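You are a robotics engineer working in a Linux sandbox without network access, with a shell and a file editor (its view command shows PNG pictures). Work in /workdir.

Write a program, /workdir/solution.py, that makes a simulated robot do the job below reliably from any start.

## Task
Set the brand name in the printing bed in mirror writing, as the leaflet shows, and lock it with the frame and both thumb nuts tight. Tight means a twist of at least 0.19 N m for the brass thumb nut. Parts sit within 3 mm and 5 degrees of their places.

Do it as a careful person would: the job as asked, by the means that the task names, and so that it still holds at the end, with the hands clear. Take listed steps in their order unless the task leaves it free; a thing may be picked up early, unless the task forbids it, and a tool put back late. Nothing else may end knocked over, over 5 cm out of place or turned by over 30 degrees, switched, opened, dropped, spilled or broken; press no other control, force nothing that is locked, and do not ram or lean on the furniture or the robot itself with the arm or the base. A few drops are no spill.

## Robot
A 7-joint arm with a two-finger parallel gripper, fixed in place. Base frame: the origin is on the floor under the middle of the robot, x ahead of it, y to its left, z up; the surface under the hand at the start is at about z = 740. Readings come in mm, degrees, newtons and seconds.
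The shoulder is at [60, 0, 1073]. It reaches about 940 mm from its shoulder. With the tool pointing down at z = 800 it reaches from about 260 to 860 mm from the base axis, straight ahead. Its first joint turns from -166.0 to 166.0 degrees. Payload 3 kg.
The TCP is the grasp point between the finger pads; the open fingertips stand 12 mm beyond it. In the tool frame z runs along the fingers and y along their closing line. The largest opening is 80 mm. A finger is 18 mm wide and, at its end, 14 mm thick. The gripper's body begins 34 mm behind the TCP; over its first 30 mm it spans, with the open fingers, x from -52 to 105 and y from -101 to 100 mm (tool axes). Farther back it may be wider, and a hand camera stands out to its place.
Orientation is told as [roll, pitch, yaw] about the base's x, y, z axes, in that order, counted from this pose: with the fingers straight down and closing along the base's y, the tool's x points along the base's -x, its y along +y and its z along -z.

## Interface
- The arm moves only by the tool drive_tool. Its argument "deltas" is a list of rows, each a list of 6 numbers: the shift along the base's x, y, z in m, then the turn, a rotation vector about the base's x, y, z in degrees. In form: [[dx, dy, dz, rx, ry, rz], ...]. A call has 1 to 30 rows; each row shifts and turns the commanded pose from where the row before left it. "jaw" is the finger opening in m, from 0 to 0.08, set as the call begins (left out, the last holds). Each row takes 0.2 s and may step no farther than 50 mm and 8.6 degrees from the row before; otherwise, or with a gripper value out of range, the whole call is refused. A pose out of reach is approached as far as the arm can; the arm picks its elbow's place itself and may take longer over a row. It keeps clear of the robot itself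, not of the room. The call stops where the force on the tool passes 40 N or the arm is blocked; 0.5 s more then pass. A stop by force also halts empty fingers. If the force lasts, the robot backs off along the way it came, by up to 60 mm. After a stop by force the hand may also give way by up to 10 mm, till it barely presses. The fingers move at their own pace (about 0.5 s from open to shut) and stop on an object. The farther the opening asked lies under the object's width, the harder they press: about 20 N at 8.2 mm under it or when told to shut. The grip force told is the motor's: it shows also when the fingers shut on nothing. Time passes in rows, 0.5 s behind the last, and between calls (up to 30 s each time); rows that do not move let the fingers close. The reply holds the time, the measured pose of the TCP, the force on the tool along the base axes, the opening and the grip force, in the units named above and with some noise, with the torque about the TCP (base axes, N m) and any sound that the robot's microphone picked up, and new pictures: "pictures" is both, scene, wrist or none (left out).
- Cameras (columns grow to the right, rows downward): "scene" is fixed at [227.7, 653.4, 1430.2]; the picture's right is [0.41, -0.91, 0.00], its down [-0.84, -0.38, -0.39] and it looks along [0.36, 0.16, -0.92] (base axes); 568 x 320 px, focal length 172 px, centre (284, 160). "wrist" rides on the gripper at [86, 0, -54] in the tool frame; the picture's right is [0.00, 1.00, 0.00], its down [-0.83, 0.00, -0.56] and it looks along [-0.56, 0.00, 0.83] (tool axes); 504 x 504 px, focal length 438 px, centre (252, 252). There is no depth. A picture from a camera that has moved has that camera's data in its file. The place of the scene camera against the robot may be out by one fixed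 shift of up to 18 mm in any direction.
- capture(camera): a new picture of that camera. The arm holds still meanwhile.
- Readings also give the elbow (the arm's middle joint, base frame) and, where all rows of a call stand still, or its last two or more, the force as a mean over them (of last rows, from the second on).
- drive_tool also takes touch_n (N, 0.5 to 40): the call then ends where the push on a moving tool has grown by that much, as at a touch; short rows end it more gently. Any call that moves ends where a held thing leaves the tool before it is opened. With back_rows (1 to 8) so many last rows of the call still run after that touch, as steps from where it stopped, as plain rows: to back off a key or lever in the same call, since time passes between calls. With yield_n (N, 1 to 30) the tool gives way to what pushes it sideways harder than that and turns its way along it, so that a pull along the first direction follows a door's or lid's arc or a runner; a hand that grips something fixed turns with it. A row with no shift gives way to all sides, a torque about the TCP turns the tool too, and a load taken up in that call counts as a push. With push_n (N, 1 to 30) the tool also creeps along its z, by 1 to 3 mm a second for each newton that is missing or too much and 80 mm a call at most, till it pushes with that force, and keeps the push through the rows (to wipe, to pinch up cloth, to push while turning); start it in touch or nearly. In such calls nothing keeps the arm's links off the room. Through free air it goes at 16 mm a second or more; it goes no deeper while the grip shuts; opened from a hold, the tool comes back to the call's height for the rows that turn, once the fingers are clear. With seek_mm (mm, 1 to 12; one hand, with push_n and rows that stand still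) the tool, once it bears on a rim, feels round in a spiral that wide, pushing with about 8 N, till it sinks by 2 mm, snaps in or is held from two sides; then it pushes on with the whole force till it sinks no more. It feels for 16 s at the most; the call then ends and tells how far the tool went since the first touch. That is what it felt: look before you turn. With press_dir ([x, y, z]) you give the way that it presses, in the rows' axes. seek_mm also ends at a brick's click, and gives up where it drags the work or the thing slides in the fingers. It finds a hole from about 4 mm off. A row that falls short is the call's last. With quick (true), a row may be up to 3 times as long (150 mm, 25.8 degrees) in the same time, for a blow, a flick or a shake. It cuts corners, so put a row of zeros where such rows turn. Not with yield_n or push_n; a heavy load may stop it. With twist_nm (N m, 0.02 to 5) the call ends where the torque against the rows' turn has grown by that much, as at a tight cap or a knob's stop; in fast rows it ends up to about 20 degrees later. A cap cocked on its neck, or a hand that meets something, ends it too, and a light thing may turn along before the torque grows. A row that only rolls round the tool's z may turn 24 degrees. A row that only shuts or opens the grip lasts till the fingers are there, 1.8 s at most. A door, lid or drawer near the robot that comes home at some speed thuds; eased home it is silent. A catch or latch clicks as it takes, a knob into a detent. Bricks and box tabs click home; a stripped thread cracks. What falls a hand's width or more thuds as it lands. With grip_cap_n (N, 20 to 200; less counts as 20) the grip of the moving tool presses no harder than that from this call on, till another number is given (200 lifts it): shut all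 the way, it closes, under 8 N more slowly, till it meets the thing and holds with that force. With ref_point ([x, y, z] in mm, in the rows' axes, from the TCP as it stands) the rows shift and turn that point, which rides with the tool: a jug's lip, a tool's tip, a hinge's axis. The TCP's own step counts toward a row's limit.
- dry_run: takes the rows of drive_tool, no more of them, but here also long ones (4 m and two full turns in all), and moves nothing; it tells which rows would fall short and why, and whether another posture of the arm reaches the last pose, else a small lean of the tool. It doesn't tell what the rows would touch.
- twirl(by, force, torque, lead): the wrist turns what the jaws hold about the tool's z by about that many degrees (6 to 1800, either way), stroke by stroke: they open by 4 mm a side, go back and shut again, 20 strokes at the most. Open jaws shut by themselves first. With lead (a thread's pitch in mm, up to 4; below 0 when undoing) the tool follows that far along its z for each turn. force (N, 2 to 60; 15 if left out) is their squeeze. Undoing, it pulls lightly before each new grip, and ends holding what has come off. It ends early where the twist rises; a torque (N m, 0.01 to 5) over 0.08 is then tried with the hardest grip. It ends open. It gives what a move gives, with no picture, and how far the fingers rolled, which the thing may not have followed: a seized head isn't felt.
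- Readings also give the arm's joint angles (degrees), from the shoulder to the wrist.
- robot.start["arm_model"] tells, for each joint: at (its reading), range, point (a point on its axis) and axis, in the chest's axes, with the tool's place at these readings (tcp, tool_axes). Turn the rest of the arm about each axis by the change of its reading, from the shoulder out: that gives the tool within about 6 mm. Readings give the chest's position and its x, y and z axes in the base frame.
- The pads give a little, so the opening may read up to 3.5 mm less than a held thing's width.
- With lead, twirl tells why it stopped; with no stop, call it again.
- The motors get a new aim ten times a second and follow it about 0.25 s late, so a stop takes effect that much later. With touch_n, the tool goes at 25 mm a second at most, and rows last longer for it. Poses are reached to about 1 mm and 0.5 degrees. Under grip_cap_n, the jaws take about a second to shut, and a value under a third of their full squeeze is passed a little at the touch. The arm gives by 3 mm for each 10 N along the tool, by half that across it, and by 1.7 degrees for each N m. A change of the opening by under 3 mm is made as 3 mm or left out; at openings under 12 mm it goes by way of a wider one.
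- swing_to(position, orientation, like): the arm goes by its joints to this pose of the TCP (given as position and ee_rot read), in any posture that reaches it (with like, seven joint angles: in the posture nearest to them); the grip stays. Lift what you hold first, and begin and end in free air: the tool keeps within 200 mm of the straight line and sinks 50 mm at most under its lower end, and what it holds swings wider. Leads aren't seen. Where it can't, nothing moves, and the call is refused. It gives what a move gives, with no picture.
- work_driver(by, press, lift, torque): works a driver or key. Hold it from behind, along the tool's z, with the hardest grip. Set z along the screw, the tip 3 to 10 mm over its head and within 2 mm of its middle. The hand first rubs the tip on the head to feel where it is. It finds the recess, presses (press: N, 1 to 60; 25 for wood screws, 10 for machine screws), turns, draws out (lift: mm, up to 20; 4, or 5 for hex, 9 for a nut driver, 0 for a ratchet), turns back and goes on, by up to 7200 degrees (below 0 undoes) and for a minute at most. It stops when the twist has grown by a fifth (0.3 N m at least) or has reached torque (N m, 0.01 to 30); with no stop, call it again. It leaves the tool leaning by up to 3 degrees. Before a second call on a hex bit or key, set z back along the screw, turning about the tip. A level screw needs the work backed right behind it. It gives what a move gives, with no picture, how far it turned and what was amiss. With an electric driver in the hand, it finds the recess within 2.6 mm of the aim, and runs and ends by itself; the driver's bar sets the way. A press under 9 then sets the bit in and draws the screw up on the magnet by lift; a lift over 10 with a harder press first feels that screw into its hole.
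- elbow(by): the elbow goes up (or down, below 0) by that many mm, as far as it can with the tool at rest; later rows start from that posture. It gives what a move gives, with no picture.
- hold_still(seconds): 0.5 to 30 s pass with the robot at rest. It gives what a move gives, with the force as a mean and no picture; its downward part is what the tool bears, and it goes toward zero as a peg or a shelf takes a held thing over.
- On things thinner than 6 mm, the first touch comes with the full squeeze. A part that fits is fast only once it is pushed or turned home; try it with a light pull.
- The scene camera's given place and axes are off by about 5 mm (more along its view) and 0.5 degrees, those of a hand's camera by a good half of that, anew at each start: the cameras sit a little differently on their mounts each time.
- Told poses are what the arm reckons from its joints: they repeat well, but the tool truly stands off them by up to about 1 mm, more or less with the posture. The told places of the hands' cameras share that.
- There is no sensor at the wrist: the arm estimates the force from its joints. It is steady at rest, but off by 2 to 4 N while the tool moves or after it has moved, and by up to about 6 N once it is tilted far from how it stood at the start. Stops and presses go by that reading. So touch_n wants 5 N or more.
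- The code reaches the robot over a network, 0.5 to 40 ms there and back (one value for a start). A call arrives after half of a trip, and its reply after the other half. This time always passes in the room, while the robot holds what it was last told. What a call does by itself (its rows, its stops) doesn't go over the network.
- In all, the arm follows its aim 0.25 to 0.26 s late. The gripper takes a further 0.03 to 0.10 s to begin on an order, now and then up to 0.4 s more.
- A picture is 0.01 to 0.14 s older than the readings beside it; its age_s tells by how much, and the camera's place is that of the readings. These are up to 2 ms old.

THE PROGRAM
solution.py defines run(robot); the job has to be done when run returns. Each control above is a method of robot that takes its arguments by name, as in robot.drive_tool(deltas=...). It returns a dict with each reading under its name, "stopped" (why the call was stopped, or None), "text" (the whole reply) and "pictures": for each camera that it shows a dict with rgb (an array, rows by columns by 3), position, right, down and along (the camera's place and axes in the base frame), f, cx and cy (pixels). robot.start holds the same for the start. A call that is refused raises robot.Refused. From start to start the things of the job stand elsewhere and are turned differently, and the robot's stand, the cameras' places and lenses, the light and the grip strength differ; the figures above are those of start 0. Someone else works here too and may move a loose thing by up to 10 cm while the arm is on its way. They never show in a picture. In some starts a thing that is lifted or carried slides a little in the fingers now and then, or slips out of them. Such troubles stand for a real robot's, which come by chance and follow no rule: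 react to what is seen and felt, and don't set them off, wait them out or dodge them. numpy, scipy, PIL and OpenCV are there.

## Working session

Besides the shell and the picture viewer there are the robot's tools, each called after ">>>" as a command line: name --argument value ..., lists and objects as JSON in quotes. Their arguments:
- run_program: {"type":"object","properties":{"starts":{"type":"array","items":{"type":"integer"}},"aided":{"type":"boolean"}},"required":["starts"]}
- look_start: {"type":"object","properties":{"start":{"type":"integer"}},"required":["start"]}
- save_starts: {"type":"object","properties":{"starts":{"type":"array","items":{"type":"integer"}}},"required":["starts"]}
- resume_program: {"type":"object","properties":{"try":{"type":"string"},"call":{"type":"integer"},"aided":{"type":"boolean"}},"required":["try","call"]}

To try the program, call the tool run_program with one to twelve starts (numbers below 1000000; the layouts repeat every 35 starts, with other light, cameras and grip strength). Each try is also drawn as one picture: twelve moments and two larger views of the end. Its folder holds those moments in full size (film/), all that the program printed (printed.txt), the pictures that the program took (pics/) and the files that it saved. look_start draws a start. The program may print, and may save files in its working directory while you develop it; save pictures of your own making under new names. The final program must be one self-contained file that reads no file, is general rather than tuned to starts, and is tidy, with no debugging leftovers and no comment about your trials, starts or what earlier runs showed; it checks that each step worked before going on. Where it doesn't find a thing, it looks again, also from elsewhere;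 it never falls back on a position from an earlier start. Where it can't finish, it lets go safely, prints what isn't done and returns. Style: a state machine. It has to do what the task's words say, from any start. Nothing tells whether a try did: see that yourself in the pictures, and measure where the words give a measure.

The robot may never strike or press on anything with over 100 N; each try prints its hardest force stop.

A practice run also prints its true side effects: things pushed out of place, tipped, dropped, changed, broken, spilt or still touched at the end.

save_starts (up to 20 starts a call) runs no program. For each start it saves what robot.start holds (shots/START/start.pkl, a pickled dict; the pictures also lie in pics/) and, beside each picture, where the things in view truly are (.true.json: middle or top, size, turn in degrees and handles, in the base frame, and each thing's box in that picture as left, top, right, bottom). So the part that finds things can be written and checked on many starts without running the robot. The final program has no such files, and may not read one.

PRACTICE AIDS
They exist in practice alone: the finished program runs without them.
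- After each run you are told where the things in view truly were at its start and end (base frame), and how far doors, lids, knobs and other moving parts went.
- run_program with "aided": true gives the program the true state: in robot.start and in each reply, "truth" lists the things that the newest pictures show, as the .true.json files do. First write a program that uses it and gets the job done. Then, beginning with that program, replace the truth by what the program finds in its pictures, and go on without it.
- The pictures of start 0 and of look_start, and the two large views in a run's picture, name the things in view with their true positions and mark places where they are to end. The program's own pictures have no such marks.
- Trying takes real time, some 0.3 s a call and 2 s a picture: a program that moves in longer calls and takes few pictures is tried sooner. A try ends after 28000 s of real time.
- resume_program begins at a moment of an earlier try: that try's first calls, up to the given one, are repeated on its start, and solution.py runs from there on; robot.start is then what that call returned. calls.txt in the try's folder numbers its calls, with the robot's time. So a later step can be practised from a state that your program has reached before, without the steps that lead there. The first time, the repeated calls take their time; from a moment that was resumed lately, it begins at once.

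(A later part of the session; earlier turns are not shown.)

```bash
cd /workdir && cat src/p1_shapes.py src/p2_vision.py
```

```text
"""Sets the brand name in the printing bed in mirror writing and locks it with frame and nuts.

Lengths are in mm, angles in degrees, and a pose is a 4 x 4 matrix in the base frame.

The hand frame lies in the TCP. Its z points from the fingers up to the wrist, its y along the
closing line and its x away from the wrist camera. The frame of a part lies in the middle of its
underside. The bed's y points away from its yellow strip, and a letter's y to the letter's head.
"""
import contextlib
import enum
import itertools
from collections import Counter, namedtuple

import cv2
import numpy as np
from numpy.linalg import inv, norm
from scipy.spatial.transform import Rotation


# ---------------------------------------------------------------------------------------------
# Geometry
# ---------------------------------------------------------------------------------------------

def pose(x=0.0, y=0.0, z=0.0, yaw=0.0, pitch=0.0, roll=0.0):
    matrix = np.eye(4)
    matrix[:3, :3] = Rotation.from_euler("xyz", [roll, pitch, yaw], degrees=True).as_matrix()
    matrix[:3, 3] = x, y, z
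    return matrix


def nudge(step):
    """The pose of a small shift (three numbers) and turn (three more)."""
    matrix = np.eye(4)
    matrix[:3, :3] = Rotation.from_rotvec(step[3:6], degrees=True).as_matrix()
    matrix[:3, 3] = step[:3]
    return matrix


def apply(matrix, points):
    return np.asarray(points, float) @ matrix[:3, :3].T + matrix[:3, 3]


def raised(matrix, by):
    return pose(z=by) @ matrix


def wrap(angle):
    return (angle + 180.0) % 360.0 - 180.0


def yaw_of(matrix):
    return np.degrees(np.arctan2(matrix[1, 0], matrix[0, 0]))


def tilt_of(matrix):
    return np.degrees(np.arccos(np.clip(matrix[2, 2], -1.0, 1.0)))


def turn_between(first, second):
    return Rotation.from_matrix(second[:3, :3] @ first[:3, :3].T).as_rotvec(degrees=True)


def step_between(first, second):
    """The nudge that takes the first pose to the second, in the first one's axes."""
    change = inv(first) @ second
    return np.r_[change[:3, 3], turn_between(np.eye(4), change)]


def apart(first, second):
    """The level distance between two poses."""
    return norm(first[:2, 3] - second[:2, 3])


def rectangle(half_x, half_y, x=0.0, y=0.0):
    return [(x - half_x, y - half_y), (x + half_x, y - half_y),
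            (x + half_x, y + half_y), (x - half_x, y + half_y)]


def arc(x, y, radius, first, last, count):
    angles = np.radians(np.linspace(first, last, count))
    return list(zip(x + radius * np.cos(angles), y + radius * np.sin(angles)))


def circle(radius, x=0.0, count=24):
    return arc(x, 0.0, radius, 0, 360, count + 1)[:-1]


def mirrored(right_half):
    return right_half + [(-x, y) for x, y in reversed(right_half) if x]


def box(half_x, half_y, bottom, top, x=0.0, y=0.0):
    return np.array([(x - half_x, y - half_y, bottom), (x + half_x, y + half_y, top)])


def corners(boxes):
    return np.array([corner for low_high in boxes for corner in itertools.product(*low_high.T)])


def hidden_by(boxes, points, eye):
    """Which points the boxes hide from the eye."""
    hidden = np.zeros(len(points), bool)
    rays = eye - points + 1e-9
    for low, high in boxes:
        ends = np.stack([low + 0.1 - points, high - 0.1 - points]) / rays
        enter, leave = ends.min(0).max(1), ends.max(0).min(1)
        hidden |= (enter < leave) & (leave > 0)
    return hidden


# ---------------------------------------------------------------------------------------------
# The parts of the kit
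# ---------------------------------------------------------------------------------------------

BRAND = "MARLICOT"              # in the leaflet's order, from the bed's +x end on
SYMMETRIC = "IO"                # these read the same when turned half round
WIDTH = dict(M=30.0, A=25.8, R=22.9, L=20.0, I=12.6, C=21.9, O=24.4, T=21.0)
FOOT_LENGTH, FOOT_TOP = 44.0, 10.5
BODY_LENGTH, BODY_TOP, GLYPH_TOP = 36.0, 29.2, 32.0

BED_LENGTH, BED_WIDTH, BED_UNDERSIDE, BED_TOP = 304.0, 72.0, 2.5, 22.0
POCKET_LENGTH, POCKET_WIDTH, POCKET_FLOOR = 182.4, 45.6, 12.0
STRIP_LENGTH, STRIP_WIDTH = 80.0, 6.0
STUD_X, STUD_TOP, THREAD_PITCH = 130.0, 38.0, 1.0

FRAME_LENGTH, FRAME_WIDTH, FRAME_THICKNESS = 292.0, 56.0, 5.0
WINDOW_LENGTH, WINDOW_WIDTH, HOLE_RADIUS = 184.4, 38.6, 3.7
FRAME_SEAT = POCKET_FLOOR + FOOT_TOP

NUT_RADIUS, NUT_BORE, NUT_COLLAR, NUT_HEIGHT = 12.5, 3.2, 3.4, 14.0
COLLAR_RADIUS = 8.0
NUT_SEAT = FRAME_SEAT + FRAME_THICKNESS
NUT_START = STUD_TOP - 5.2      # a nut slips this far down its stud before the thread takes

LEAFLET_WIDTH, LEAFLET_LENGTH, LEAFLET_LEAN, LEAFLET_DEPTH = 420.0, 301.0, 30.0, 195.0

# The mirrored letters as seen from above; outlines run anticlockwise and holes clockwise.
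GLYPHS = dict(
    M=[mirrored([(0.85, -10.4), (8.5, 4.4), (8.5, -14), (13.05, -14), (13.05, 14), (8.25, 14),
                 (0, -1.9)])],
    A=[mirrored([(4.7, -8.3), (6.3, -14), (10.9, -14), (3.7, 14)]),
       [(0, 9.6), (3.55, -3.7), (-3.55, -3.7)]],
    R=[[(4.85, -14), (9.5, -14), (9.5, 14)] + arc(-0.9, 5.5, 8.55, 90, 250, 9)
       + [(-9.3, -14), (-4.3, -14), (1.4, -3.05), (4.85, -3.05)],
       [(4.85, 9.4), (4.85, 1.6)] + arc(-0.9, 5.5, 3.9, 270, 90, 7)],
    L=[[(-8, -14), (8, -14), (8, 14), (3.4, 14), (3.4, -9.4), (-8, -9.4)]],
    I=[rectangle(2.3, 14)],
    C=[arc(-0.15, -4.9, 9.05, -164, 0, 10) + arc(-0.15, 4.9, 9.05, 0, 164, 10)
       + arc(-0.15, 4.9, 4.4, 164, 0, 8) + arc(-0.15, -4.9, 4.4, 0, -164, 8)],
    O=[arc(0, 3.8, 10.2, 0, 180, 11) + arc(0, -3.8, 10.2, 180, 360, 11),
       arc(0, -3.8, 5.6, 360, 180, 9) + arc(0, 3.8, 5.6, 180, 0, 9)],
    T=[mirrored([(2.3, -14), (2.3, 9.4), (8.5, 9.4), (8.5, 14)])],
)

# The step in colour that is met on crossing an edge outward.
ANY = np.zeros(3)
BRIGHTER = np.array([1.0, 1.0, 1.0]) / np.sqrt(3)
LESS_RED = np.array([-1.0, 2.0, -1.0]) / np.sqrt(6)
LESS_YELLOW = np.array([-1.0, -1.0, 2.0]) / np.sqrt(6)
LESS_WARM = np.array([-1.0, 0.0, 1.0]) / np.sqrt(2)


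class Prism:
    """An upright prism, told by the edges that a camera sees of it.

    The colour steps are those of its top edge where the wall under it is hidden (rim) or seen
    (crease), of the lower edge of a seen wall (base) and of its upright outline (side). An edge
    with the step None is not used.
    """

    def __init__(self, outline, bottom, top, spacing, rim=None, crease=None, base=None, side=None):
        self.outline = np.array(outline, float)
        self.bottom, self.top, self.spacing = bottom, top, spacing
        self.rim, self.crease, self.base, self.side = rim, crease, base, side
        runs = np.roll(self.outline, -1, 0) - self.outline
        lengths = norm(runs, axis=1)
        self.normals = np.c_[runs[:, 1], -runs[:, 0]] / lengths[:, None]
        counts = np.maximum(1, (lengths / spacing).astype(int))
        self.wall = np.repeat(np.arange(len(runs)), counts)
        shares = np.concatenate([(np.arange(count) + 0.5) / count for count in counts])
        self.points = self.outline[self.wall] + runs[self.wall] * shares[:, None]

    def edges(self, eye):
        """Rows of point, direction and colour step; outward is to the direction's right."""
        offset = ((eye[:2] - self.outline) * self.normals).sum(1)
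        normals = self.normals[self.wall]
        directions = np.c_[-normals[:, 1], normals[:, 0], np.zeros(len(normals))]
        seen = offset[self.wall] > 0
        reach = norm(np.c_[self.points, np.full(len(seen), self.top)] - eye, axis=1)
        plain = offset[self.wall] * (self.top - self.bottom) / reach ** 2 > 0.006
        rows = [np.empty((0, 9))]
        for step, chosen, z in ((self.rim, ~seen, self.top), (self.crease, plain, self.top),
                                (self.base, seen if self.crease is None else plain, self.bottom)):
            if step is not None:
                rows.append(np.c_[self.points, np.full(len(seen), z), directions,
                                  np.tile(step, (len(seen), 1))][chosen])
        if self.side is not None:
            heights = np.arange(self.bottom + 1.0, self.top - 0.5, self.spacing)
            for corner, before, after in zip(self.outline, np.roll(offset, 1) > 0, offset > 0):
                if before != after:
                    rows.append([[*corner, z, 0, 0, 1 if before else -1, *self.side]
                                 for z in heights])
        return np.vstack(rows)


class Shape:
    """Prisms that give a thing's edges, boxes that give its bulk, and boxes that hide edges.

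    Its solids are the corners of the convex pieces that make up its silhouette.
    """

    def __init__(self, prisms, boxes, screens=(), solids=None, glyph=()):
        self.prisms, self.boxes, self.screens, self.glyph = prisms, boxes, screens, glyph
        self.solids = solids or [corners([part]) for part in boxes]
        self.outline = np.vstack([np.empty((0, 3)), *self.solids, *glyph])

    def edges(self, eye):
        rows = np.vstack([prism.edges(eye) for prism in self.prisms])
        return rows[~hidden_by(self.screens, rows[:, :3], eye)]

    def behind(self, screens):
        """The same shape with further boxes that may hide its edges."""
        return Shape(self.prisms, self.boxes, [*self.screens, *screens])


def extruded(outline, *levels):
    return np.array([(x, y, z) for z in levels for x, y in outline])


def glyph_prisms(letter):
    return [Prism(loop, BODY_TOP, GLYPH_TOP, 0.7, rim=LESS_RED, base=LESS_RED)
            for loop in GLYPHS[letter]]


def block_shape(letter):
    half = WIDTH[letter] / 2
    wood = dict(spacing=1.0, rim=LESS_WARM, side=LESS_WARM)
    foot, body = box(half, FOOT_LENGTH / 2, 0, FOOT_TOP), box(half, BODY_LENGTH / 2, 0, BODY_TOP)
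    return Shape([Prism(rectangle(half, FOOT_LENGTH / 2), 0, FOOT_TOP, base=LESS_WARM, **wood),
                  Prism(rectangle(half, BODY_LENGTH / 2), FOOT_TOP, BODY_TOP, **wood),
                  *glyph_prisms(letter)],
                 [foot, box(half, BODY_LENGTH / 2, 0, GLYPH_TOP)], [foot, body],
                 [corners([foot]), corners([body])],
                 [extruded(loop, z) for z in (BODY_TOP, GLYPH_TOP) for loop in GLYPHS[letter]])


def bed_shape():
    half_x, half_y = BED_LENGTH / 2, BED_WIDTH / 2
    pocket = rectangle(POCKET_LENGTH / 2, POCKET_WIDTH / 2)[::-1]
    strip = rectangle(STRIP_LENGTH / 2, STRIP_WIDTH / 2, y=STRIP_WIDTH / 2 - half_y)
    rail = (BED_WIDTH - POCKET_WIDTH) / 4
    end = (BED_LENGTH - POCKET_LENGTH) / 4
    walls = [box(half_x, rail, 0, BED_TOP, y=side * (half_y - rail)) for side in (-1, 1)]
    walls += [box(end, half_y, 0, BED_TOP, x=side * (half_x - end)) for side in (-1, 1)]
    studs = [box(4, 4, 0, STUD_TOP, x=side * STUD_X) for side in (-1, 1)]
    return Shape([Prism(rectangle(half_x, half_y), BED_UNDERSIDE, BED_TOP, 2.5,
                        rim=BRIGHTER, crease=-BRIGHTER),
                  Prism(pocket, POCKET_FLOOR, BED_TOP, 2.5, crease=-BRIGHTER, base=BRIGHTER),
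                  Prism(strip, BED_TOP, BED_TOP, 1.5, rim=LESS_YELLOW, base=LESS_YELLOW)],
                 [box(half_x, half_y, 0, POCKET_FLOOR), *walls, *studs], walls)


def frame_shape():
    half_x, half_y = FRAME_LENGTH / 2, FRAME_WIDTH / 2
    window = rectangle(WINDOW_LENGTH / 2, WINDOW_WIDTH / 2)[::-1]
    holes = [circle(HOLE_RADIUS, side * STUD_X, 16)[::-1] for side in (-1, 1)]
    return Shape([Prism(loop, 0, FRAME_THICKNESS, 2.0, rim=ANY, crease=ANY, base=ANY)
                  for loop in (rectangle(half_x, half_y), window)]
                 + [Prism(loop, 0, FRAME_THICKNESS, 0.7, rim=-BRIGHTER) for loop in holes],
                 [box(half_x, half_y, 0, FRAME_THICKNESS)])


def leaflet_shape():
    """The printed sheet, in a frame whose y runs up the sheet from its lower edge."""
    sheet = rectangle(LEAFLET_WIDTH / 2, LEAFLET_LENGTH / 2, y=LEAFLET_LENGTH / 2)
    return Shape([Prism(sheet, 0, 0, 5.0, rim=-BRIGHTER, base=-BRIGHTER)],
                 [box(LEAFLET_WIDTH / 2, LEAFLET_LENGTH / 2, -3, 0, y=LEAFLET_LENGTH / 2)])


NUTS = ("first nut", "second nut")
BED, LEAFLET = bed_shape(), leaflet_shape()
NUT = Shape([Prism(circle(NUT_RADIUS, count=36), NUT_COLLAR, NUT_HEIGHT, 1.0,
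                   rim=ANY, crease=ANY, base=ANY),
             Prism(circle(NUT_BORE, count=16)[::-1], 0, NUT_HEIGHT - 0.5, 0.5,
                   rim=-BRIGHTER, crease=-BRIGHTER)],
            [box(NUT_RADIUS, NUT_RADIUS, 0, NUT_HEIGHT)],
            solids=[extruded(circle(NUT_RADIUS, count=12), NUT_COLLAR, NUT_HEIGHT),
                    extruded(circle(COLLAR_RADIUS, count=12), 0, NUT_COLLAR)])
SHAPES = {**{letter: block_shape(letter) for letter in BRAND}, "frame": frame_shape(),
          **{nut: NUT for nut in NUTS}}
FACES = {letter: Shape(glyph_prisms(letter), []) for letter in BRAND}


# ---------------------------------------------------------------------------------------------
# Pictures and fitting shapes to them
# ---------------------------------------------------------------------------------------------

FINGER_TIP, FINGER_HALF_WIDTH, FINGER_THICKNESS = 12.0, 9.0, 14.0

Fit = namedtuple("Fit", "pose matched shown")   # shares of the edges: matched, and in view


def hand_pose(reading):
    return pose(*reading["position"], *reading["ee_rot"][::-1])


def finger_boxes(opening, margin=0.0):
    """Each finger as its slim end and two steps of its thicker root."""
    steps = ((FINGER_THICKNESS, -FINGER_TIP, 8.0), (20.0, 8.0, 20.0), (27.0, 20.0, 34.0))
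    return [box(FINGER_HALF_WIDTH + margin, thickness / 2 + margin, bottom, top,
                y=side * (opening + thickness) / 2)
            for side in (-1, 1) for thickness, bottom, top in steps]


class Camera:
    """The wrist camera; its mount is its pose in the hand frame."""

    def __init__(self, reading):
        picture = reading["pictures"]["wrist"]
        eye = np.eye(4)
        axes = np.array([picture["right"], picture["down"], picture["along"]], float).T
        eye[:3, :3] = Rotation.from_matrix(axes).as_matrix()
        eye[:3, 3] = picture["position"]
        self.told_mount = self.mount = inv(hand_pose(reading)) @ eye
        self.focal = picture["f"]
        self.centre = np.array([picture["cx"], picture["cy"]]) - 0.5

    def project(self, points):
        return self.focal * points[..., :2] / np.maximum(points[..., 2:], 1.0) + self.centre


class View:
    """A wrist picture with the hand's pose, and which of its pixels the hand leaves open."""

    def __init__(self, reading, camera, held_corners=None):
        self.camera = camera
        self.hand = hand_pose(reading)
        self.rgb = cv2.GaussianBlur(reading["pictures"]["wrist"]["rgb"].astype(np.float32),
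                                    (0, 0), 0.7)
        self.whole = np.zeros(self.rgb.shape[:2], np.uint8)
        self.whole[3:-3, 3:-3] = 1
        self.open = self.whole.copy()
        for finger in finger_boxes(reading["grip_width"], margin=2.0):
            self.cover(self.open, corners([finger + [[0, 0, -2], [0, 0, 0]]]))
        if held_corners is not None:
            self.cover(self.open, held_corners)

    def cover(self, mask, points_in_hand):
        pixels = self.camera.project(apply(inv(self.camera.mount), points_in_hand))
        cv2.fillConvexPoly(mask, cv2.convexHull(np.round(pixels).astype(np.int32)), 0)

    def cover_thing(self, mask, shape, place, margin):
        for part in shape.boxes:
            self.cover(mask, apply(inv(self.hand) @ place, corners([part + [[-margin], [margin]]])))

    @property
    def eye(self):
        return self.hand @ self.camera.mount

    def project(self, points):
        return self.camera.project(apply(inv(self.eye), points))

    def cast(self, pixels, z):
        """Where the rays of these pixels meet the level z."""
        flat = (np.asarray(pixels, float) - self.camera.centre) / self.camera.focal
        rays = np.concatenate([flat, np.ones_like(flat[..., :1])], -1) @ self.eye[:3, :3].T
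        return self.eye[:3, 3] + rays * (z - self.eye[2, 3]) / np.minimum(rays[..., 2:], -0.05)

    def shows(self, points):
        return sample(self.open, self.project(points), cv2.INTER_NEAREST) > 0


def sample(image, pixels, how=cv2.INTER_LINEAR):
    """The image's values at these pixels; zero outside of it."""
    flat = np.asarray(pixels, np.float32).reshape(-1, 2)
    padded = np.zeros((len(flat) // 1024 + 1, 1024, 2), np.float32)
    padded.reshape(-1, 2)[:len(flat)] = np.clip(flat, -10, 10000)
    values = cv2.remap(image, padded, None, how).reshape(-1, *image.shape[2:])
    return values[:len(flat)].reshape(np.shape(pixels)[:-1] + image.shape[2:])


def projected_edges(view, shape, in_camera, mask):
    """The shape's edges that are in view: points, pixels, outward normals and colour steps."""
    rows = shape.edges(inv(in_camera)[:3, 3])
    pixels = view.camera.project(apply(in_camera, rows[:, :3]))
    ahead = view.camera.project(apply(in_camera, rows[:, :3] + 0.1 * rows[:, 3:6])) - pixels
    normals = np.c_[-ahead[:, 1], ahead[:, 0]] / (norm(ahead, axis=1)[:, None] + 1e-9)
    shown = sample(mask, pixels, cv2.INTER_NEAREST) > 0
    return (rows[shown, :3], pixels[shown], normals[shown], rows[shown, 6:],
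            shown.sum() / max(len(rows), 1))


def edge_strengths(view, pixels, normals, steps, offsets):
    """How plainly the picture shows each edge's colour step at these offsets along its normal."""
    along = np.c_[-normals[:, 1], normals[:, 0]]
    line = pixels[:, None] + offsets[None, :, None] * normals[:, None]
    change = sum(side * sample(view.rgb, line + (0.6 * side * normals + k * along)[:, None])
                 for side in (-1, 1) for k in (-1.2, 0, 1.2)) / 3.6
    return np.where(steps.any(1)[:, None], (change * steps[:, None]).sum(-1), norm(change, axis=-1))


def match_edges(view, shape, in_camera, radius, mask):
    """Seeks each edge point within the radius: points, found pixels, normals, and the counts."""
    points, pixels, normals, steps, shown = projected_edges(view, shape, in_camera, mask)
    offsets = np.arange(-radius - 0.5, radius + 0.75, 0.5)
    strength = edge_strengths(view, pixels, normals, steps, offsets)
    before, here, after = strength[:, :-2], strength[:, 1:-1], strength[:, 2:]
    merit = np.where((here >= before) & (here > after) & (here > 2.5), np.sqrt(np.abs(here)), 0)
    best = np.argmax(merit * np.exp(-(offsets[1:-1] / radius) ** 2), 1)
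    each = np.arange(len(best)), best
    found = merit[each] > 0
    bend = np.minimum(before[each] - 2 * here[each] + after[each], -1e-6)
    offset = offsets[1:-1][best] + 0.25 * (before[each] - after[each]) / bend
    targets = pixels + normals * offset[:, None]
    return points[found], targets[found], normals[found], len(points), shown


def align(views, shape, placing, spread, radii, held=False, start=None):
    """Adjusts the numbers that placing(numbers, view) turns into the shape's pose in the camera.

    spread is how far each number may be expected from zero. Gives the numbers, the share of the
    edges in view that the pictures bear out, and the largest share of edges in any view.
    """
    spread = np.asarray(spread, float)
    numbers = np.zeros(len(spread)) if start is None else np.array(start, float)
    free = np.flatnonzero(spread)

    def misses(values):
        return np.concatenate([
            ((view.camera.project(apply(placing(values, view), points)) - targets) * normals).sum(1)
            for view, (points, targets, normals, _, _) in zip(views, matches)])

    for radius in radii:
        matches = [match_edges(view, shape, placing(numbers, view), radius,
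                               view.whole if held else view.open) for view in views]
        miss = misses(numbers)
        slopes = np.array([(misses(numbers + 0.01 * unit) - miss) / 0.01
                           for unit in np.eye(len(spread))[free]]).T
        step = np.zeros(len(free))
        for scale in (radius / 2, radius / 3, radius / 4, radius / 5, radius / 5):
            weights = 0.3 / (1 + ((miss + slopes @ step) / scale) ** 2)
            step = -np.linalg.solve(
                slopes.T @ (slopes * weights[:, None]) + np.diag(spread[free] ** -2),
                slopes.T @ (weights * miss) + numbers[free] / spread[free] ** 2)
        numbers[free] += step
    sought = sum(match[3] for match in matches)
    matched = (np.abs(misses(numbers)) < 1.0).sum() / max(sought, 1)
    return numbers, matched, max(match[4] for match in matches)


def fit(views, shape, guess, spread, radii=(8, 5, 3, 2, 2)):
    """Refines a thing's pose; spread is the doubt about its shift and turn, in its own axes."""
    numbers, matched, shown = align(
        views, shape, lambda step, view: inv(view.eye) @ guess @ nudge(step), spread, radii)
    return Fit(guess @ nudge(numbers), matched, shown)


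def fit_held(view, shape, guess, spread):
    """Refines the pose of a held thing; the pose and the spread are in the hand frame."""
    numbers, matched, shown = align(
        [view], shape, lambda step, _: inv(view.camera.mount) @ nudge(step) @ guess, spread,
        (16, 10, 6, 4, 2, 2), held=True)
    return Fit(nudge(numbers) @ guess, matched, shown)


def calibrate(views, bed, height_spread):
    """Refines the camera's mount together with the bed's pose, from views of several sides."""
    camera = views[0].camera
    start = np.r_[np.zeros(6), step_between(camera.told_mount, camera.mount)]

    def placing(numbers, view):
        return inv(view.hand @ camera.told_mount @ nudge(numbers[6:])) @ bed @ nudge(numbers[:6])

    spread = (6, 6, height_spread, 0, 0, 2, 3, 3, 5, 0.3, 0.3, 0.3)
    numbers, matched, shown = align(views, BED, placing, spread, (12, 8, 5, 3, 2, 2), start=start)
    camera.mount = camera.told_mount @ nudge(numbers[6:])
    return Fit(bed @ nudge(numbers[:6]), matched, shown)


def edge_score(views, shape, guess, slack):
    """How well the pictures show the shape's edges within slack pixels of a rough pose."""
    scores = [[0.0] * 20]
    for view in views:
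        _, pixels, normals, steps, _ = projected_edges(view, shape, inv(view.eye) @ guess, view.open)
        strength = edge_strengths(view, pixels, normals, steps, np.arange(-slack, slack + 0.5))
        scores.append(np.clip(strength.max(1) / 10.0, 0, 1))
    return np.concatenate(scores).mean()


def blobs(mask, least):
    """The pixels of each connected patch of the mask that has at least so many."""
    count, labels, stats, _ = cv2.connectedComponentsWithStats(mask.astype(np.uint8))
    return [np.argwhere(labels == k)[:, ::-1] for k in range(1, count) if stats[k, 4] >= least]


def whole_blobs(mask, view, least):
    """Those blobs that are cut off neither by the picture's border nor by the hand."""
    inner = cv2.erode(view.open, np.ones((3, 3)))
    return [pixels for pixels in blobs(mask & (view.open > 0), least)
            if inner[pixels[:, 1], pixels[:, 0]].all()]
```

```bash
cd /workdir && cat src/p3_find.py src/p4_arm.py
```

```text
# ---------------------------------------------------------------------------------------------
# Finding things
# ---------------------------------------------------------------------------------------------

def find_bed(view, table, shape):
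    """The bed, found by its yellow strip, or None."""
    red, green, blue = view.rgb.transpose(2, 0, 1)
    yellow = (green - blue > 0.35 * green + 15) & (green > 0.75 * red) & (green < 1.15 * red)
    fits = []
    for pixels in blobs(yellow & (view.open > 0), 60):
        points = view.cast(pixels, table + BED_TOP)[:, :2].astype(np.float32)
        (x, y), sides, angle = cv2.minAreaRect(points)
        if abs(max(sides) - STRIP_LENGTH) > 15 or min(sides) > 25:
            continue
        for turn in (0, 180):
            strip = pose(x, y, table, angle + turn + (90 if sides[0] < sides[1] else 0))
            guess = strip @ pose(y=BED_WIDTH / 2 + min(sides) / 2 - STRIP_WIDTH)
            fits.append(fit([view], shape, guess, (8, 8, 4, 0, 0, 3), (12, 8, 5, 3, 2, 2)))
    fits = [found for found in fits if found.matched > 0.6 and found.shown > 0.5]
    return max(fits, key=lambda found: found.matched).pose if fits else None


def find_leaflet(view, bed):
    """The leaflet's sheet, which leans back somewhere behind the bed, or None."""
    def sheet(x, y, yaw):
        return bed @ pose(x, y, 4.0, yaw, roll=90.0 - LEAFLET_LEAN)

    def score(place):
        return edge_score([view], LEAFLET, sheet(*place), 4)

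    rows = sorted(itertools.product([0], range(150, 360, 7), range(-20, 21, 2)), key=score)
    places = sorted(((x, y, yaw) for _, y, yaw in rows[-6:] for x in range(-180, 181, 8)),
                    key=lambda place: score((place[0], place[1] + place[0] * np.tan(
                        np.radians(place[2])), place[2])))
    fits = [fit([view], LEAFLET, sheet(x, y + x * np.tan(np.radians(yaw)), yaw),
                (10, 3, 10, 0.5, 3, 2), (10, 6, 4, 2, 2)) for x, y, yaw in places[-5:]]
    best = max(fits, key=lambda found: found.matched)
    return best.pose if best.matched > 0.55 else None


PATCH = np.stack(np.meshgrid(*[np.arange(-22.0, 23.0)] * 2), -1)


def unit_pattern(patch):
    pattern = cv2.GaussianBlur(patch.astype(np.float32), (0, 0), 1.0).ravel()
    return (pattern - pattern.mean()) / (norm(pattern - pattern.mean()) + 1e-9)


def glyph_templates():
    """Each letter at each turn, about its centroid: (letter, yaw, centroid) and the patterns."""
    keys, patterns = [], []
    for letter, loops in GLYPHS.items():
        drawing = np.zeros((400, 400), np.uint8)
        cv2.fillPoly(drawing, [np.int32(np.array(loop) * 10 + 200) for loop in loops], 1)
        centroid = np.argwhere(drawing).mean(0)[::-1] / 10 - 20
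        for yaw in range(0, 180 if letter in SYMMETRIC else 360, 6):
            points = PATCH @ pose(yaw=yaw)[:2, :2] + centroid
            keys.append((letter, yaw, centroid))
            patterns.append(unit_pattern(sample(drawing, points * 10 + 200)))
    return keys, np.array(patterns)


GLYPH_KEYS, GLYPH_PATTERNS = glyph_templates()


def find_blocks(view, table):
    """The upright letter blocks in the view, as (letter, fit)."""
    red = view.rgb @ np.float32([1, -2, 1]) > 0.2 * view.rgb.sum(-1) + 5
    face = (BODY_TOP + GLYPH_TOP) / 2
    found = []
    for pixels in whole_blobs(red, view, 50):
        points = view.cast(pixels, table + face)
        if not 22 < max(cv2.minAreaRect(points[:, :2].astype(np.float32))[1]) < 45:
            continue
        alone = np.zeros(red.shape, np.float32)
        alone[pixels[:, 1], pixels[:, 0]] = 1
        middle = points.mean(0)
        patch = sample(alone, view.project(middle + np.dstack([PATCH, 0 * PATCH[..., 0]])))
        likeness = GLYPH_PATTERNS @ unit_pattern(patch)
        if likeness.max() > 0.7:
            letter, yaw, centroid = GLYPH_KEYS[np.argmax(likeness)]
            guess = pose(*middle[:2], table, yaw) @ pose(*-centroid)
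            found.append((letter, fit([view], SHAPES[letter], guess, (3, 3, 0.3, 0, 0, 5),
                                      (5, 3, 2, 2))))
    return [(letter, best) for letter, best in found if best.matched > 0.5 and best.shown > 0.7]


def dark_holes(view, z):
    """Small dark spots on a plain ground at about this level, as (point, colour of the ground)."""
    middle = view.cast(view.camera.centre, z)
    steps = np.arange(-320.0, 321.0)
    points = middle + np.dstack([*np.meshgrid(steps, steps), np.zeros((len(steps),) * 2)])
    pixels = view.project(points).astype(np.float32)
    level = cv2.remap(view.rgb, pixels, None, cv2.INTER_LINEAR)
    radius = norm(PATCH[12:-12, 12:-12], axis=-1)
    core, ring = radius < 2.5, (radius > 6) & (radius < 9.5)
    grey = level.mean(-1)
    depth = 1 - (cv2.filter2D(grey, -1, core / core.sum()) + 8) / (
        cv2.erode(grey, ring.astype(np.uint8)) + 8)
    ground = cv2.filter2D(level, -1, ring / ring.sum())
    peaks = (depth > 0.15) & (depth == cv2.dilate(depth, np.ones((13, 13))))
    return [(point, colour) for point, colour in zip(points[peaks], ground[peaks])
            if view.shows(point)]


def brassy(colour):
    red, green, blue = colour
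    return green - blue > 0.08 * green + 10 and green > 0.6 * red


def find_nuts(view, z):
    """The nuts that lie flat on this level."""
    fits = [fit([view], NUT, pose(*point[:2], z), (3, 3, 0.3, 0, 0, 0), (5, 3, 2, 2))
            for point, colour in dark_holes(view, z + NUT_HEIGHT - 1) if brassy(colour)]
    return [found for found in fits if found.matched > 0.6 and found.shown > 0.7]


def find_frame(views, level):
    """The frame, found by its two holes at about this level; it may lie flat or askew."""
    holes = []
    for point, _ in itertools.chain(*(dark_holes(view, level) for view in views)):
        if all(norm(point - other) > 4 for other in holes):
            holes.append(point)
    guesses = []
    for first, second in itertools.combinations(holes, 2):
        if abs(norm(second - first) - 2 * STUD_X) < 15:
            yaw = np.degrees(np.arctan2(*(second - first)[1::-1]))
            guesses += [pose(*(first + second) / 2, yaw, 0, roll) @ pose(z=-FRAME_THICKNESS)
                        for roll in (-30, -15, 0, 15, 30)]
    guesses.sort(key=lambda guess: -edge_score(views, SHAPES["frame"], guess, 5))
    fits = [fit(views, SHAPES["frame"], guess, (8, 8, 10, 12, 4, 3), (10, 8, 6, 4, 3, 2, 2))
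            for guess in guesses[:5]]
    return max(fits, key=lambda found: found.matched, default=None)


def looks_framed(view, bed):
    """Whether the ends of the bed are covered by the frame, which is lighter than its rails."""
    plates = [(x, y, NUT_SEAT) for x in range(-142, 143, 4) for y in (-22, -16, 16, 22)
              if abs(x) > WINDOW_LENGTH / 2 + 5]
    rails = [(x, y, BED_TOP) for x, y in itertools.product(range(-142, 143, 4), (-32.5, 32.5))
             if abs(x) > WINDOW_LENGTH / 2 + 5]
    light, dark = (sample(view.rgb, view.project(points[view.shows(points)])).mean(-1)
                   for points in (apply(bed, plates), apply(bed, rails)))
    return len(light) > 0 and len(dark) > 0 and light.mean() > 1.35 * dark.mean()


# The kinds of colour, and what a pixel of each kind counts in the four zones of a silhouette:
# outside, in a ring round it, on its body and on its glyph.
OTHER, WOOD, RED, BRASS, HIDDEN = range(5)
BLOCK_MERITS = [(0, 0, -2, -2), (0, -1, 2, -2), (0, -1, -1, 4), (0, 0, 0, -2), (0, 0, 0, 0)]
NUT_MERITS = [(0, 0, -1, 0), (0, -1, 1, 0), (0, 0, -2, 0), (0, -2, 2, 0), (0, 0, 0, 0)]
QUARTER_TURNS = [nudge([0, 0, 0, *turn])
                 for turn in Rotation.create_group("O").as_rotvec(degrees=True)]


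def colour_kinds(view, known):
    """The kind of each pixel's colour; warm ones that the known things account for are hidden."""
    red, green, blue = np.log(view.rgb + 10).transpose(2, 0, 1)
    redness, yellowness = (step - np.median(step) for step in (red - green, green - blue))
    warm = (redness + yellowness > 0.35) & (redness > 0.05)
    untold = view.open.copy()
    for shape, place in known:
        if shape not in (BED, SHAPES["frame"]):
            view.cover_thing(untold, shape, place, 1.0)
    return np.select([(view.open == 0) | warm & (untold == 0), ~warm, redness > yellowness + 0.3,
                      yellowness > 0.65], [HIDDEN, OTHER, RED, BRASS], WOOD).astype(np.uint8)


class Silhouettes:
    """Finds a block or a nut that lies anyhow, by the colours that several views show."""

    def __init__(self, views, shape, known, table):
        self.views, self.shape, self.table = views, shape, table
        self.kinds = [colour_kinds(view, known) for view in views]
        self.cameras = [inv(view.eye) for view in views]
        self.merits = np.array(NUT_MERITS if shape is NUT else BLOCK_MERITS)
        self.middle = pose(z=shape.outline[:, 2].max() / 2)
        self.random = np.random.default_rng(0)

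    def lumps(self, near, reach, searched):
        """The likeliest points for the part's middle near a point, but not near searched ones."""
        steps = np.arange(-reach, reach, 4.0)
        cells = np.stack(np.meshgrid(near[0] + steps, near[1] + steps,
                                     self.table + np.arange(7.0, 65.0, 6.0)), -1).reshape(-1, 3)
        total, count = np.zeros((2, len(cells)))
        for view, kinds in zip(self.views, self.kinds):
            merit = np.float32(self.merits[:, 2:].max(1).clip(-2, 2))[kinds]
            pixels = view.project(cells)
            total += sample(cv2.GaussianBlur(merit, (0, 0), 5), pixels)
            count += sample(view.open, pixels, cv2.INTER_NEAREST)
        score = np.where(count >= 2, total / (count + 0.5), 0)
        for point in searched:
            score[norm(cells - point, axis=1) < 50] = 0
        for _ in range(6):
            if score.max() > 0.4:
                best = cells[np.argmax(score)]
                score[norm((cells - best) * (1, 1, 0.5), axis=1) < 25] = 0
                yield best

    def likeness(self, place):
        """How well the views bear out this pose of the part; about 1 at best."""
        merit, areas = 0.0, []
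        cuts = np.cumsum([len(points) for points in (*self.shape.solids, *self.shape.glyph)])
        for view, camera, kinds in zip(self.views, self.cameras, self.kinds):
            in_camera = camera @ place
            pixels = view.camera.project(apply(in_camera, self.shape.outline))
            low, high = np.int32(pixels.min(0)) - 6, np.int32(pixels.max(0)) + 8
            if low.min() < 0 or (high > kinds.shape[::-1]).any():
                continue
            *pieces, _ = np.split(np.int32((pixels - low) * 8), cuts)
            hulls = [cv2.convexHull(piece) for piece in pieces[:len(self.shape.solids)]]
            loops = pieces[len(hulls):]
            layers = [([hull], 2) for hull in hulls]
            glyph = [(loops[:len(loops) // 2], 3), (loops[len(loops) // 2:], 3)] if loops else []
            faces_eye = -in_camera[:3, 3] @ in_camera[:3, 2] > BODY_TOP
            zones = cv2.polylines(np.zeros((high - low)[::-1], np.uint8), hulls, True, 1, 9, shift=3)
            for outlines, zone in layers + glyph if faces_eye else glyph + layers:
                cv2.fillPoly(zones, outlines, zone, shift=3)
            counts = cv2.calcHist([kinds[low[1]:high[1], low[0]:high[0]], zones], [0, 1], None,
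                                  [5, 4], [0, 5, 0, 4]) * (in_camera[2, 3] / 300) ** 2
            merit += (counts * self.merits).sum()
            areas.append(2 * counts[:, 2:].sum())
        sunk = max(0.0, self.table - 0.5 - apply(place, self.shape.outline)[:, 2].min())
        return merit / sum(areas) - 0.03 * sunk if len(areas) >= 2 else -1.0

    def moved(self, place, step):
        return place @ self.middle @ step @ inv(self.middle)

    def improved(self, places, count, steps, size):
        """The best of the poses, each improved by random steps, the best first."""
        scored = []
        for place in sorted(places, key=self.likeness)[-count:]:
            best = self.likeness(place)
            for step in self.random.normal(size=(steps, 6)) * size * (1, 1, 1, 3, 3, 3):
                trial = self.moved(place, nudge(step * (self.random.random(6) < 0.5)))
                likeness = self.likeness(trial)
                if likeness > best:
                    best, place = likeness, trial
            scored.append((best, len(scored), place))
        return [place for _, _, place in sorted(scored, reverse=True)]

    def find(self, near, reach, searched=()):
        """The part's pose within reach of a point, or None."""
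        found, best = None, 0.55
        for point in self.lumps(near, reach, searched):
            places = [pose(*point, yaw) @ turn @ inv(self.middle)
                      for yaw in range(0, 90, 15) for turn in QUARTER_TURNS]
            places = self.improved(self.improved(places, 24, 30, 3.0), 4, 100, 2.0)
            places += [self.moved(places[0], turn) for turn in QUARTER_TURNS]
            place = self.improved(self.improved(places, 20, 50, 1.5), 4, 200, 0.7)[0]
            if self.likeness(place) > best:
                found, best = place, self.likeness(place)
            if best > 0.85:
                break
        return found


def clutter_votes(view, known):
    """How much each pixel speaks for an unknown thing; known holds (shape, pose) of the others."""
    told = view.open.copy()
    for shape, place in known:
        view.cover_thing(told, shape, place, 5.0)
    votes = np.float32(-0.7) * (view.open > told)
    if told.mean() > 0.25:
        shade = np.log(view.rgb + 10)
        shade -= np.median(shade[told > 0], axis=0)
        light = shade.mean(-1)
        plain = (norm(shade - light[..., None], axis=-1) < 0.15) & (light > -0.8)
        votes[plain & (told > 0)] = -100
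        for pixels in whole_blobs(~plain & (told > 0), view, 20):
            votes[pixels[:, 1], pixels[:, 0]] = 1
    return votes


# ---------------------------------------------------------------------------------------------
# The arm
# ---------------------------------------------------------------------------------------------

class Arm:
    """Drives the hand through poses, and keeps track of the pose that was commanded last."""

    ROWS_PER_CALL = 30
    MOST_BEARING = 115.0        # farther round to the left, the arm meets the robot's body

    def __init__(self, robot):
        self.robot = robot
        self.reading = robot.start
        self.aim = self.hand
        model = robot.start["arm_model"]
        joints, tcp = np.array(model["point"]), np.array(model["tcp"])
        self.shoulder = joints[1] + robot.start["chest position"]
        self.span = norm(joints[3] - joints[1]) + norm(joints[5] - joints[3])
        self.tool_length = abs((tcp - joints[5]) @ model["axis"][6])
        self.wrist_offset = np.sqrt(norm(tcp - joints[5]) ** 2 - self.tool_length ** 2)
        self.roll_middle, self.roll_range = np.mean(model["range"][6]), np.ptp(model["range"][6])

    @property
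    def hand(self):
        return hand_pose(self.reading)

    @property
    def opening(self):
        return self.reading["grip_width"]

    @property
    def empty(self):
        """Whether the fingers have shut on nothing."""
        return self.opening < 5.0

    def bearing(self, point):
        return np.degrees(np.arctan2(point[1] - self.shoulder[1], point[0] - self.shoulder[0]))

    def wrist(self, hand):
        """Where the wrist joint is at this pose, with the elbow up."""
        toward = apply(inv(hand), self.shoulder)[:2]
        return apply(hand, [*(self.wrist_offset * toward / norm(toward)), self.tool_length])

    def spare_reach(self, hand):
        """How much farther the arm could stretch at this pose."""
        return self.span - norm(self.wrist(hand) - self.shoulder)

    def spare_roll(self, hand):
        """How much farther the last joint could turn at this pose, with the elbow up."""
        x, y, _ = -apply(inv(hand), self.shoulder)
        return self.roll_range / 2 - abs(wrap(np.degrees(np.arctan2(y, x)) - self.roll_middle))

    def reaches(self, hand, spare_reach=3.0, spare_roll=12.0):
        return (self.spare_reach(hand) > spare_reach and self.spare_roll(hand) > spare_roll
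                and self.bearing(hand[:3, 3]) < self.MOST_BEARING)

    def line(self, start, goal, step=40.0, turn_step=7.5):
        """Poses from start to goal, turning the way round that the last joint allows."""
        yaws, leans = [], []
        for end in (start, goal):
            middle = self.bearing(end[:3, 3]) - self.roll_middle
            yaws.append(middle + wrap(yaw_of(end) - middle))
            leans.append(pose(yaw=-yaws[-1]) @ end)
        shift, turn, lean = goal[:3, 3] - start[:3, 3], yaws[1] - yaws[0], turn_between(*leans)
        count = int(max(norm(shift) / step, np.hypot(turn, norm(lean)) / turn_step)) + 1
        poses = []
        for share in np.arange(1, count + 1) / count:
            here = pose(yaw=yaws[0] + share * turn) @ nudge([0, 0, 0, *(share * lean)]) @ leans[0]
            here[:3, 3] = start[:3, 3] + share * shift
            poses.append(here)
        return poses

    def follow(self, poses, picture=False, **options):
        """Drives through the poses; gives whether the hand got to the last one unstopped."""
        poses = list(poses)
        if picture:
            poses += poses[-1:]
        while poses:
            batch, poses = poses[:self.ROWS_PER_CALL], poses[self.ROWS_PER_CALL:]
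            way = [self.aim] + batch
            rows = [[*((second[:3, 3] - first[:3, 3]) / 1000), *turn_between(first, second)]
                    for first, second in zip(way, batch)]
            if picture and not poses:
                options["pictures"] = "wrist"
            self.reading = self.robot.drive_tool(deltas=np.array(rows).tolist(), **options)
            miss = step_between(batch[-1], self.hand)
            if self.reading["stopped"] or norm(miss[:3]) > 4.0 or norm(miss[3:]) > 2.5:
                self.aim = self.hand
                return False
            self.aim = batch[-1]
        # The joints stick a little, so the aim is reckoned halfway to where the hand is.
        self.aim = self.aim @ nudge(miss / 2)
        return True

    def move(self, goal, step=40.0, **options):
        return self.follow(self.line(self.aim, goal, step), **options)

    def unwind(self):
        """Swings the elbow back up if it has drifted to one side; the hand has to be high up."""
        angles, bearing = self.reading["joint angles"], self.bearing(self.aim[:3, 3])
        if abs(angles[2]) > 15:
            roll = self.roll_middle + wrap(bearing - yaw_of(self.aim) - self.roll_middle)
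            with contextlib.suppress(self.robot.Refused):
                self.reading = self.robot.swing_to(
                    position=self.reading["position"], orientation=self.reading["ee_rot"],
                    like=[float(bearing), 0.0, 0.0, angles[3], 0.0, angles[5], float(roll)])
                self.aim = self.hand

    def settle(self, goal, point):
        """Corrects the hand's pose until this point of the hand frame is level with its goal."""
        for _ in range(8):
            self.move(goal)
            if (norm((apply(self.hand, point) - apply(goal, point))[:2]) < 0.3
                    and abs(turn_between(self.hand, goal)[2]) < 0.3):
                break

    def feel(self, goal, force=7.0):
        """Moves ever more slowly to the goal; gives whether something was touched on the way."""
        poses = self.line(self.aim, goal, step=2.0)
        return not self.follow(poses[1:-6:2] + poses[-6:], touch_n=force)

    def jiggle(self, sway, force):
        """Presses down lightly while the hand sways by this much in x, y and yaw."""
        turns = np.radians(np.arange(0, 721, 45))
        middle = self.aim
        self.follow([middle @ pose(sway[0] * np.sin(turn / 2), sway[1] * np.sin(turn), 0,
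                                   sway[2] * np.sin(1.5 * turn)) for turn in turns], push_n=force)
        self.aim = raised(middle, self.hand[2, 3] - middle[2, 3])

    def set_jaw(self, opening, **options):
        self.follow([self.aim], jaw=opening / 1000, **options)

    def roll(self, by):
        """Turns the hand about its own axis, which the arm does in long rows."""
        turns = np.linspace(0, by, int(abs(by) / 23) + 2)[1:]
        return self.follow([self.aim @ pose(yaw=turn) for turn in turns])

    def roll_to(self, angle):
        """Turns the last joint to this angle from the middle of its range."""
        return self.roll(self.reading["joint angles"][6] - self.roll_middle - angle)

    def stroke(self, end):
        """Screws on what the fingers hold; gives whether they slid, which its knurls betray."""
        self.move(raised(self.aim, -0.7 * THREAD_PITCH))
        self.roll_to(end)
        openings = [self.opening]
        for _ in range(2):
            self.roll(-10)
            openings.append(self.opening)
        return np.ptp(openings) > 0.15

    def twist(self, opening):
        """Grips and screws on a little; gives the torque that goes as the fingers open again."""
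        self.set_jaw(0.0)
        self.roll(-5)
        loaded = self.reading["moment"][2]
        self.set_jaw(opening)
        return loaded - self.reading["moment"][2]
```

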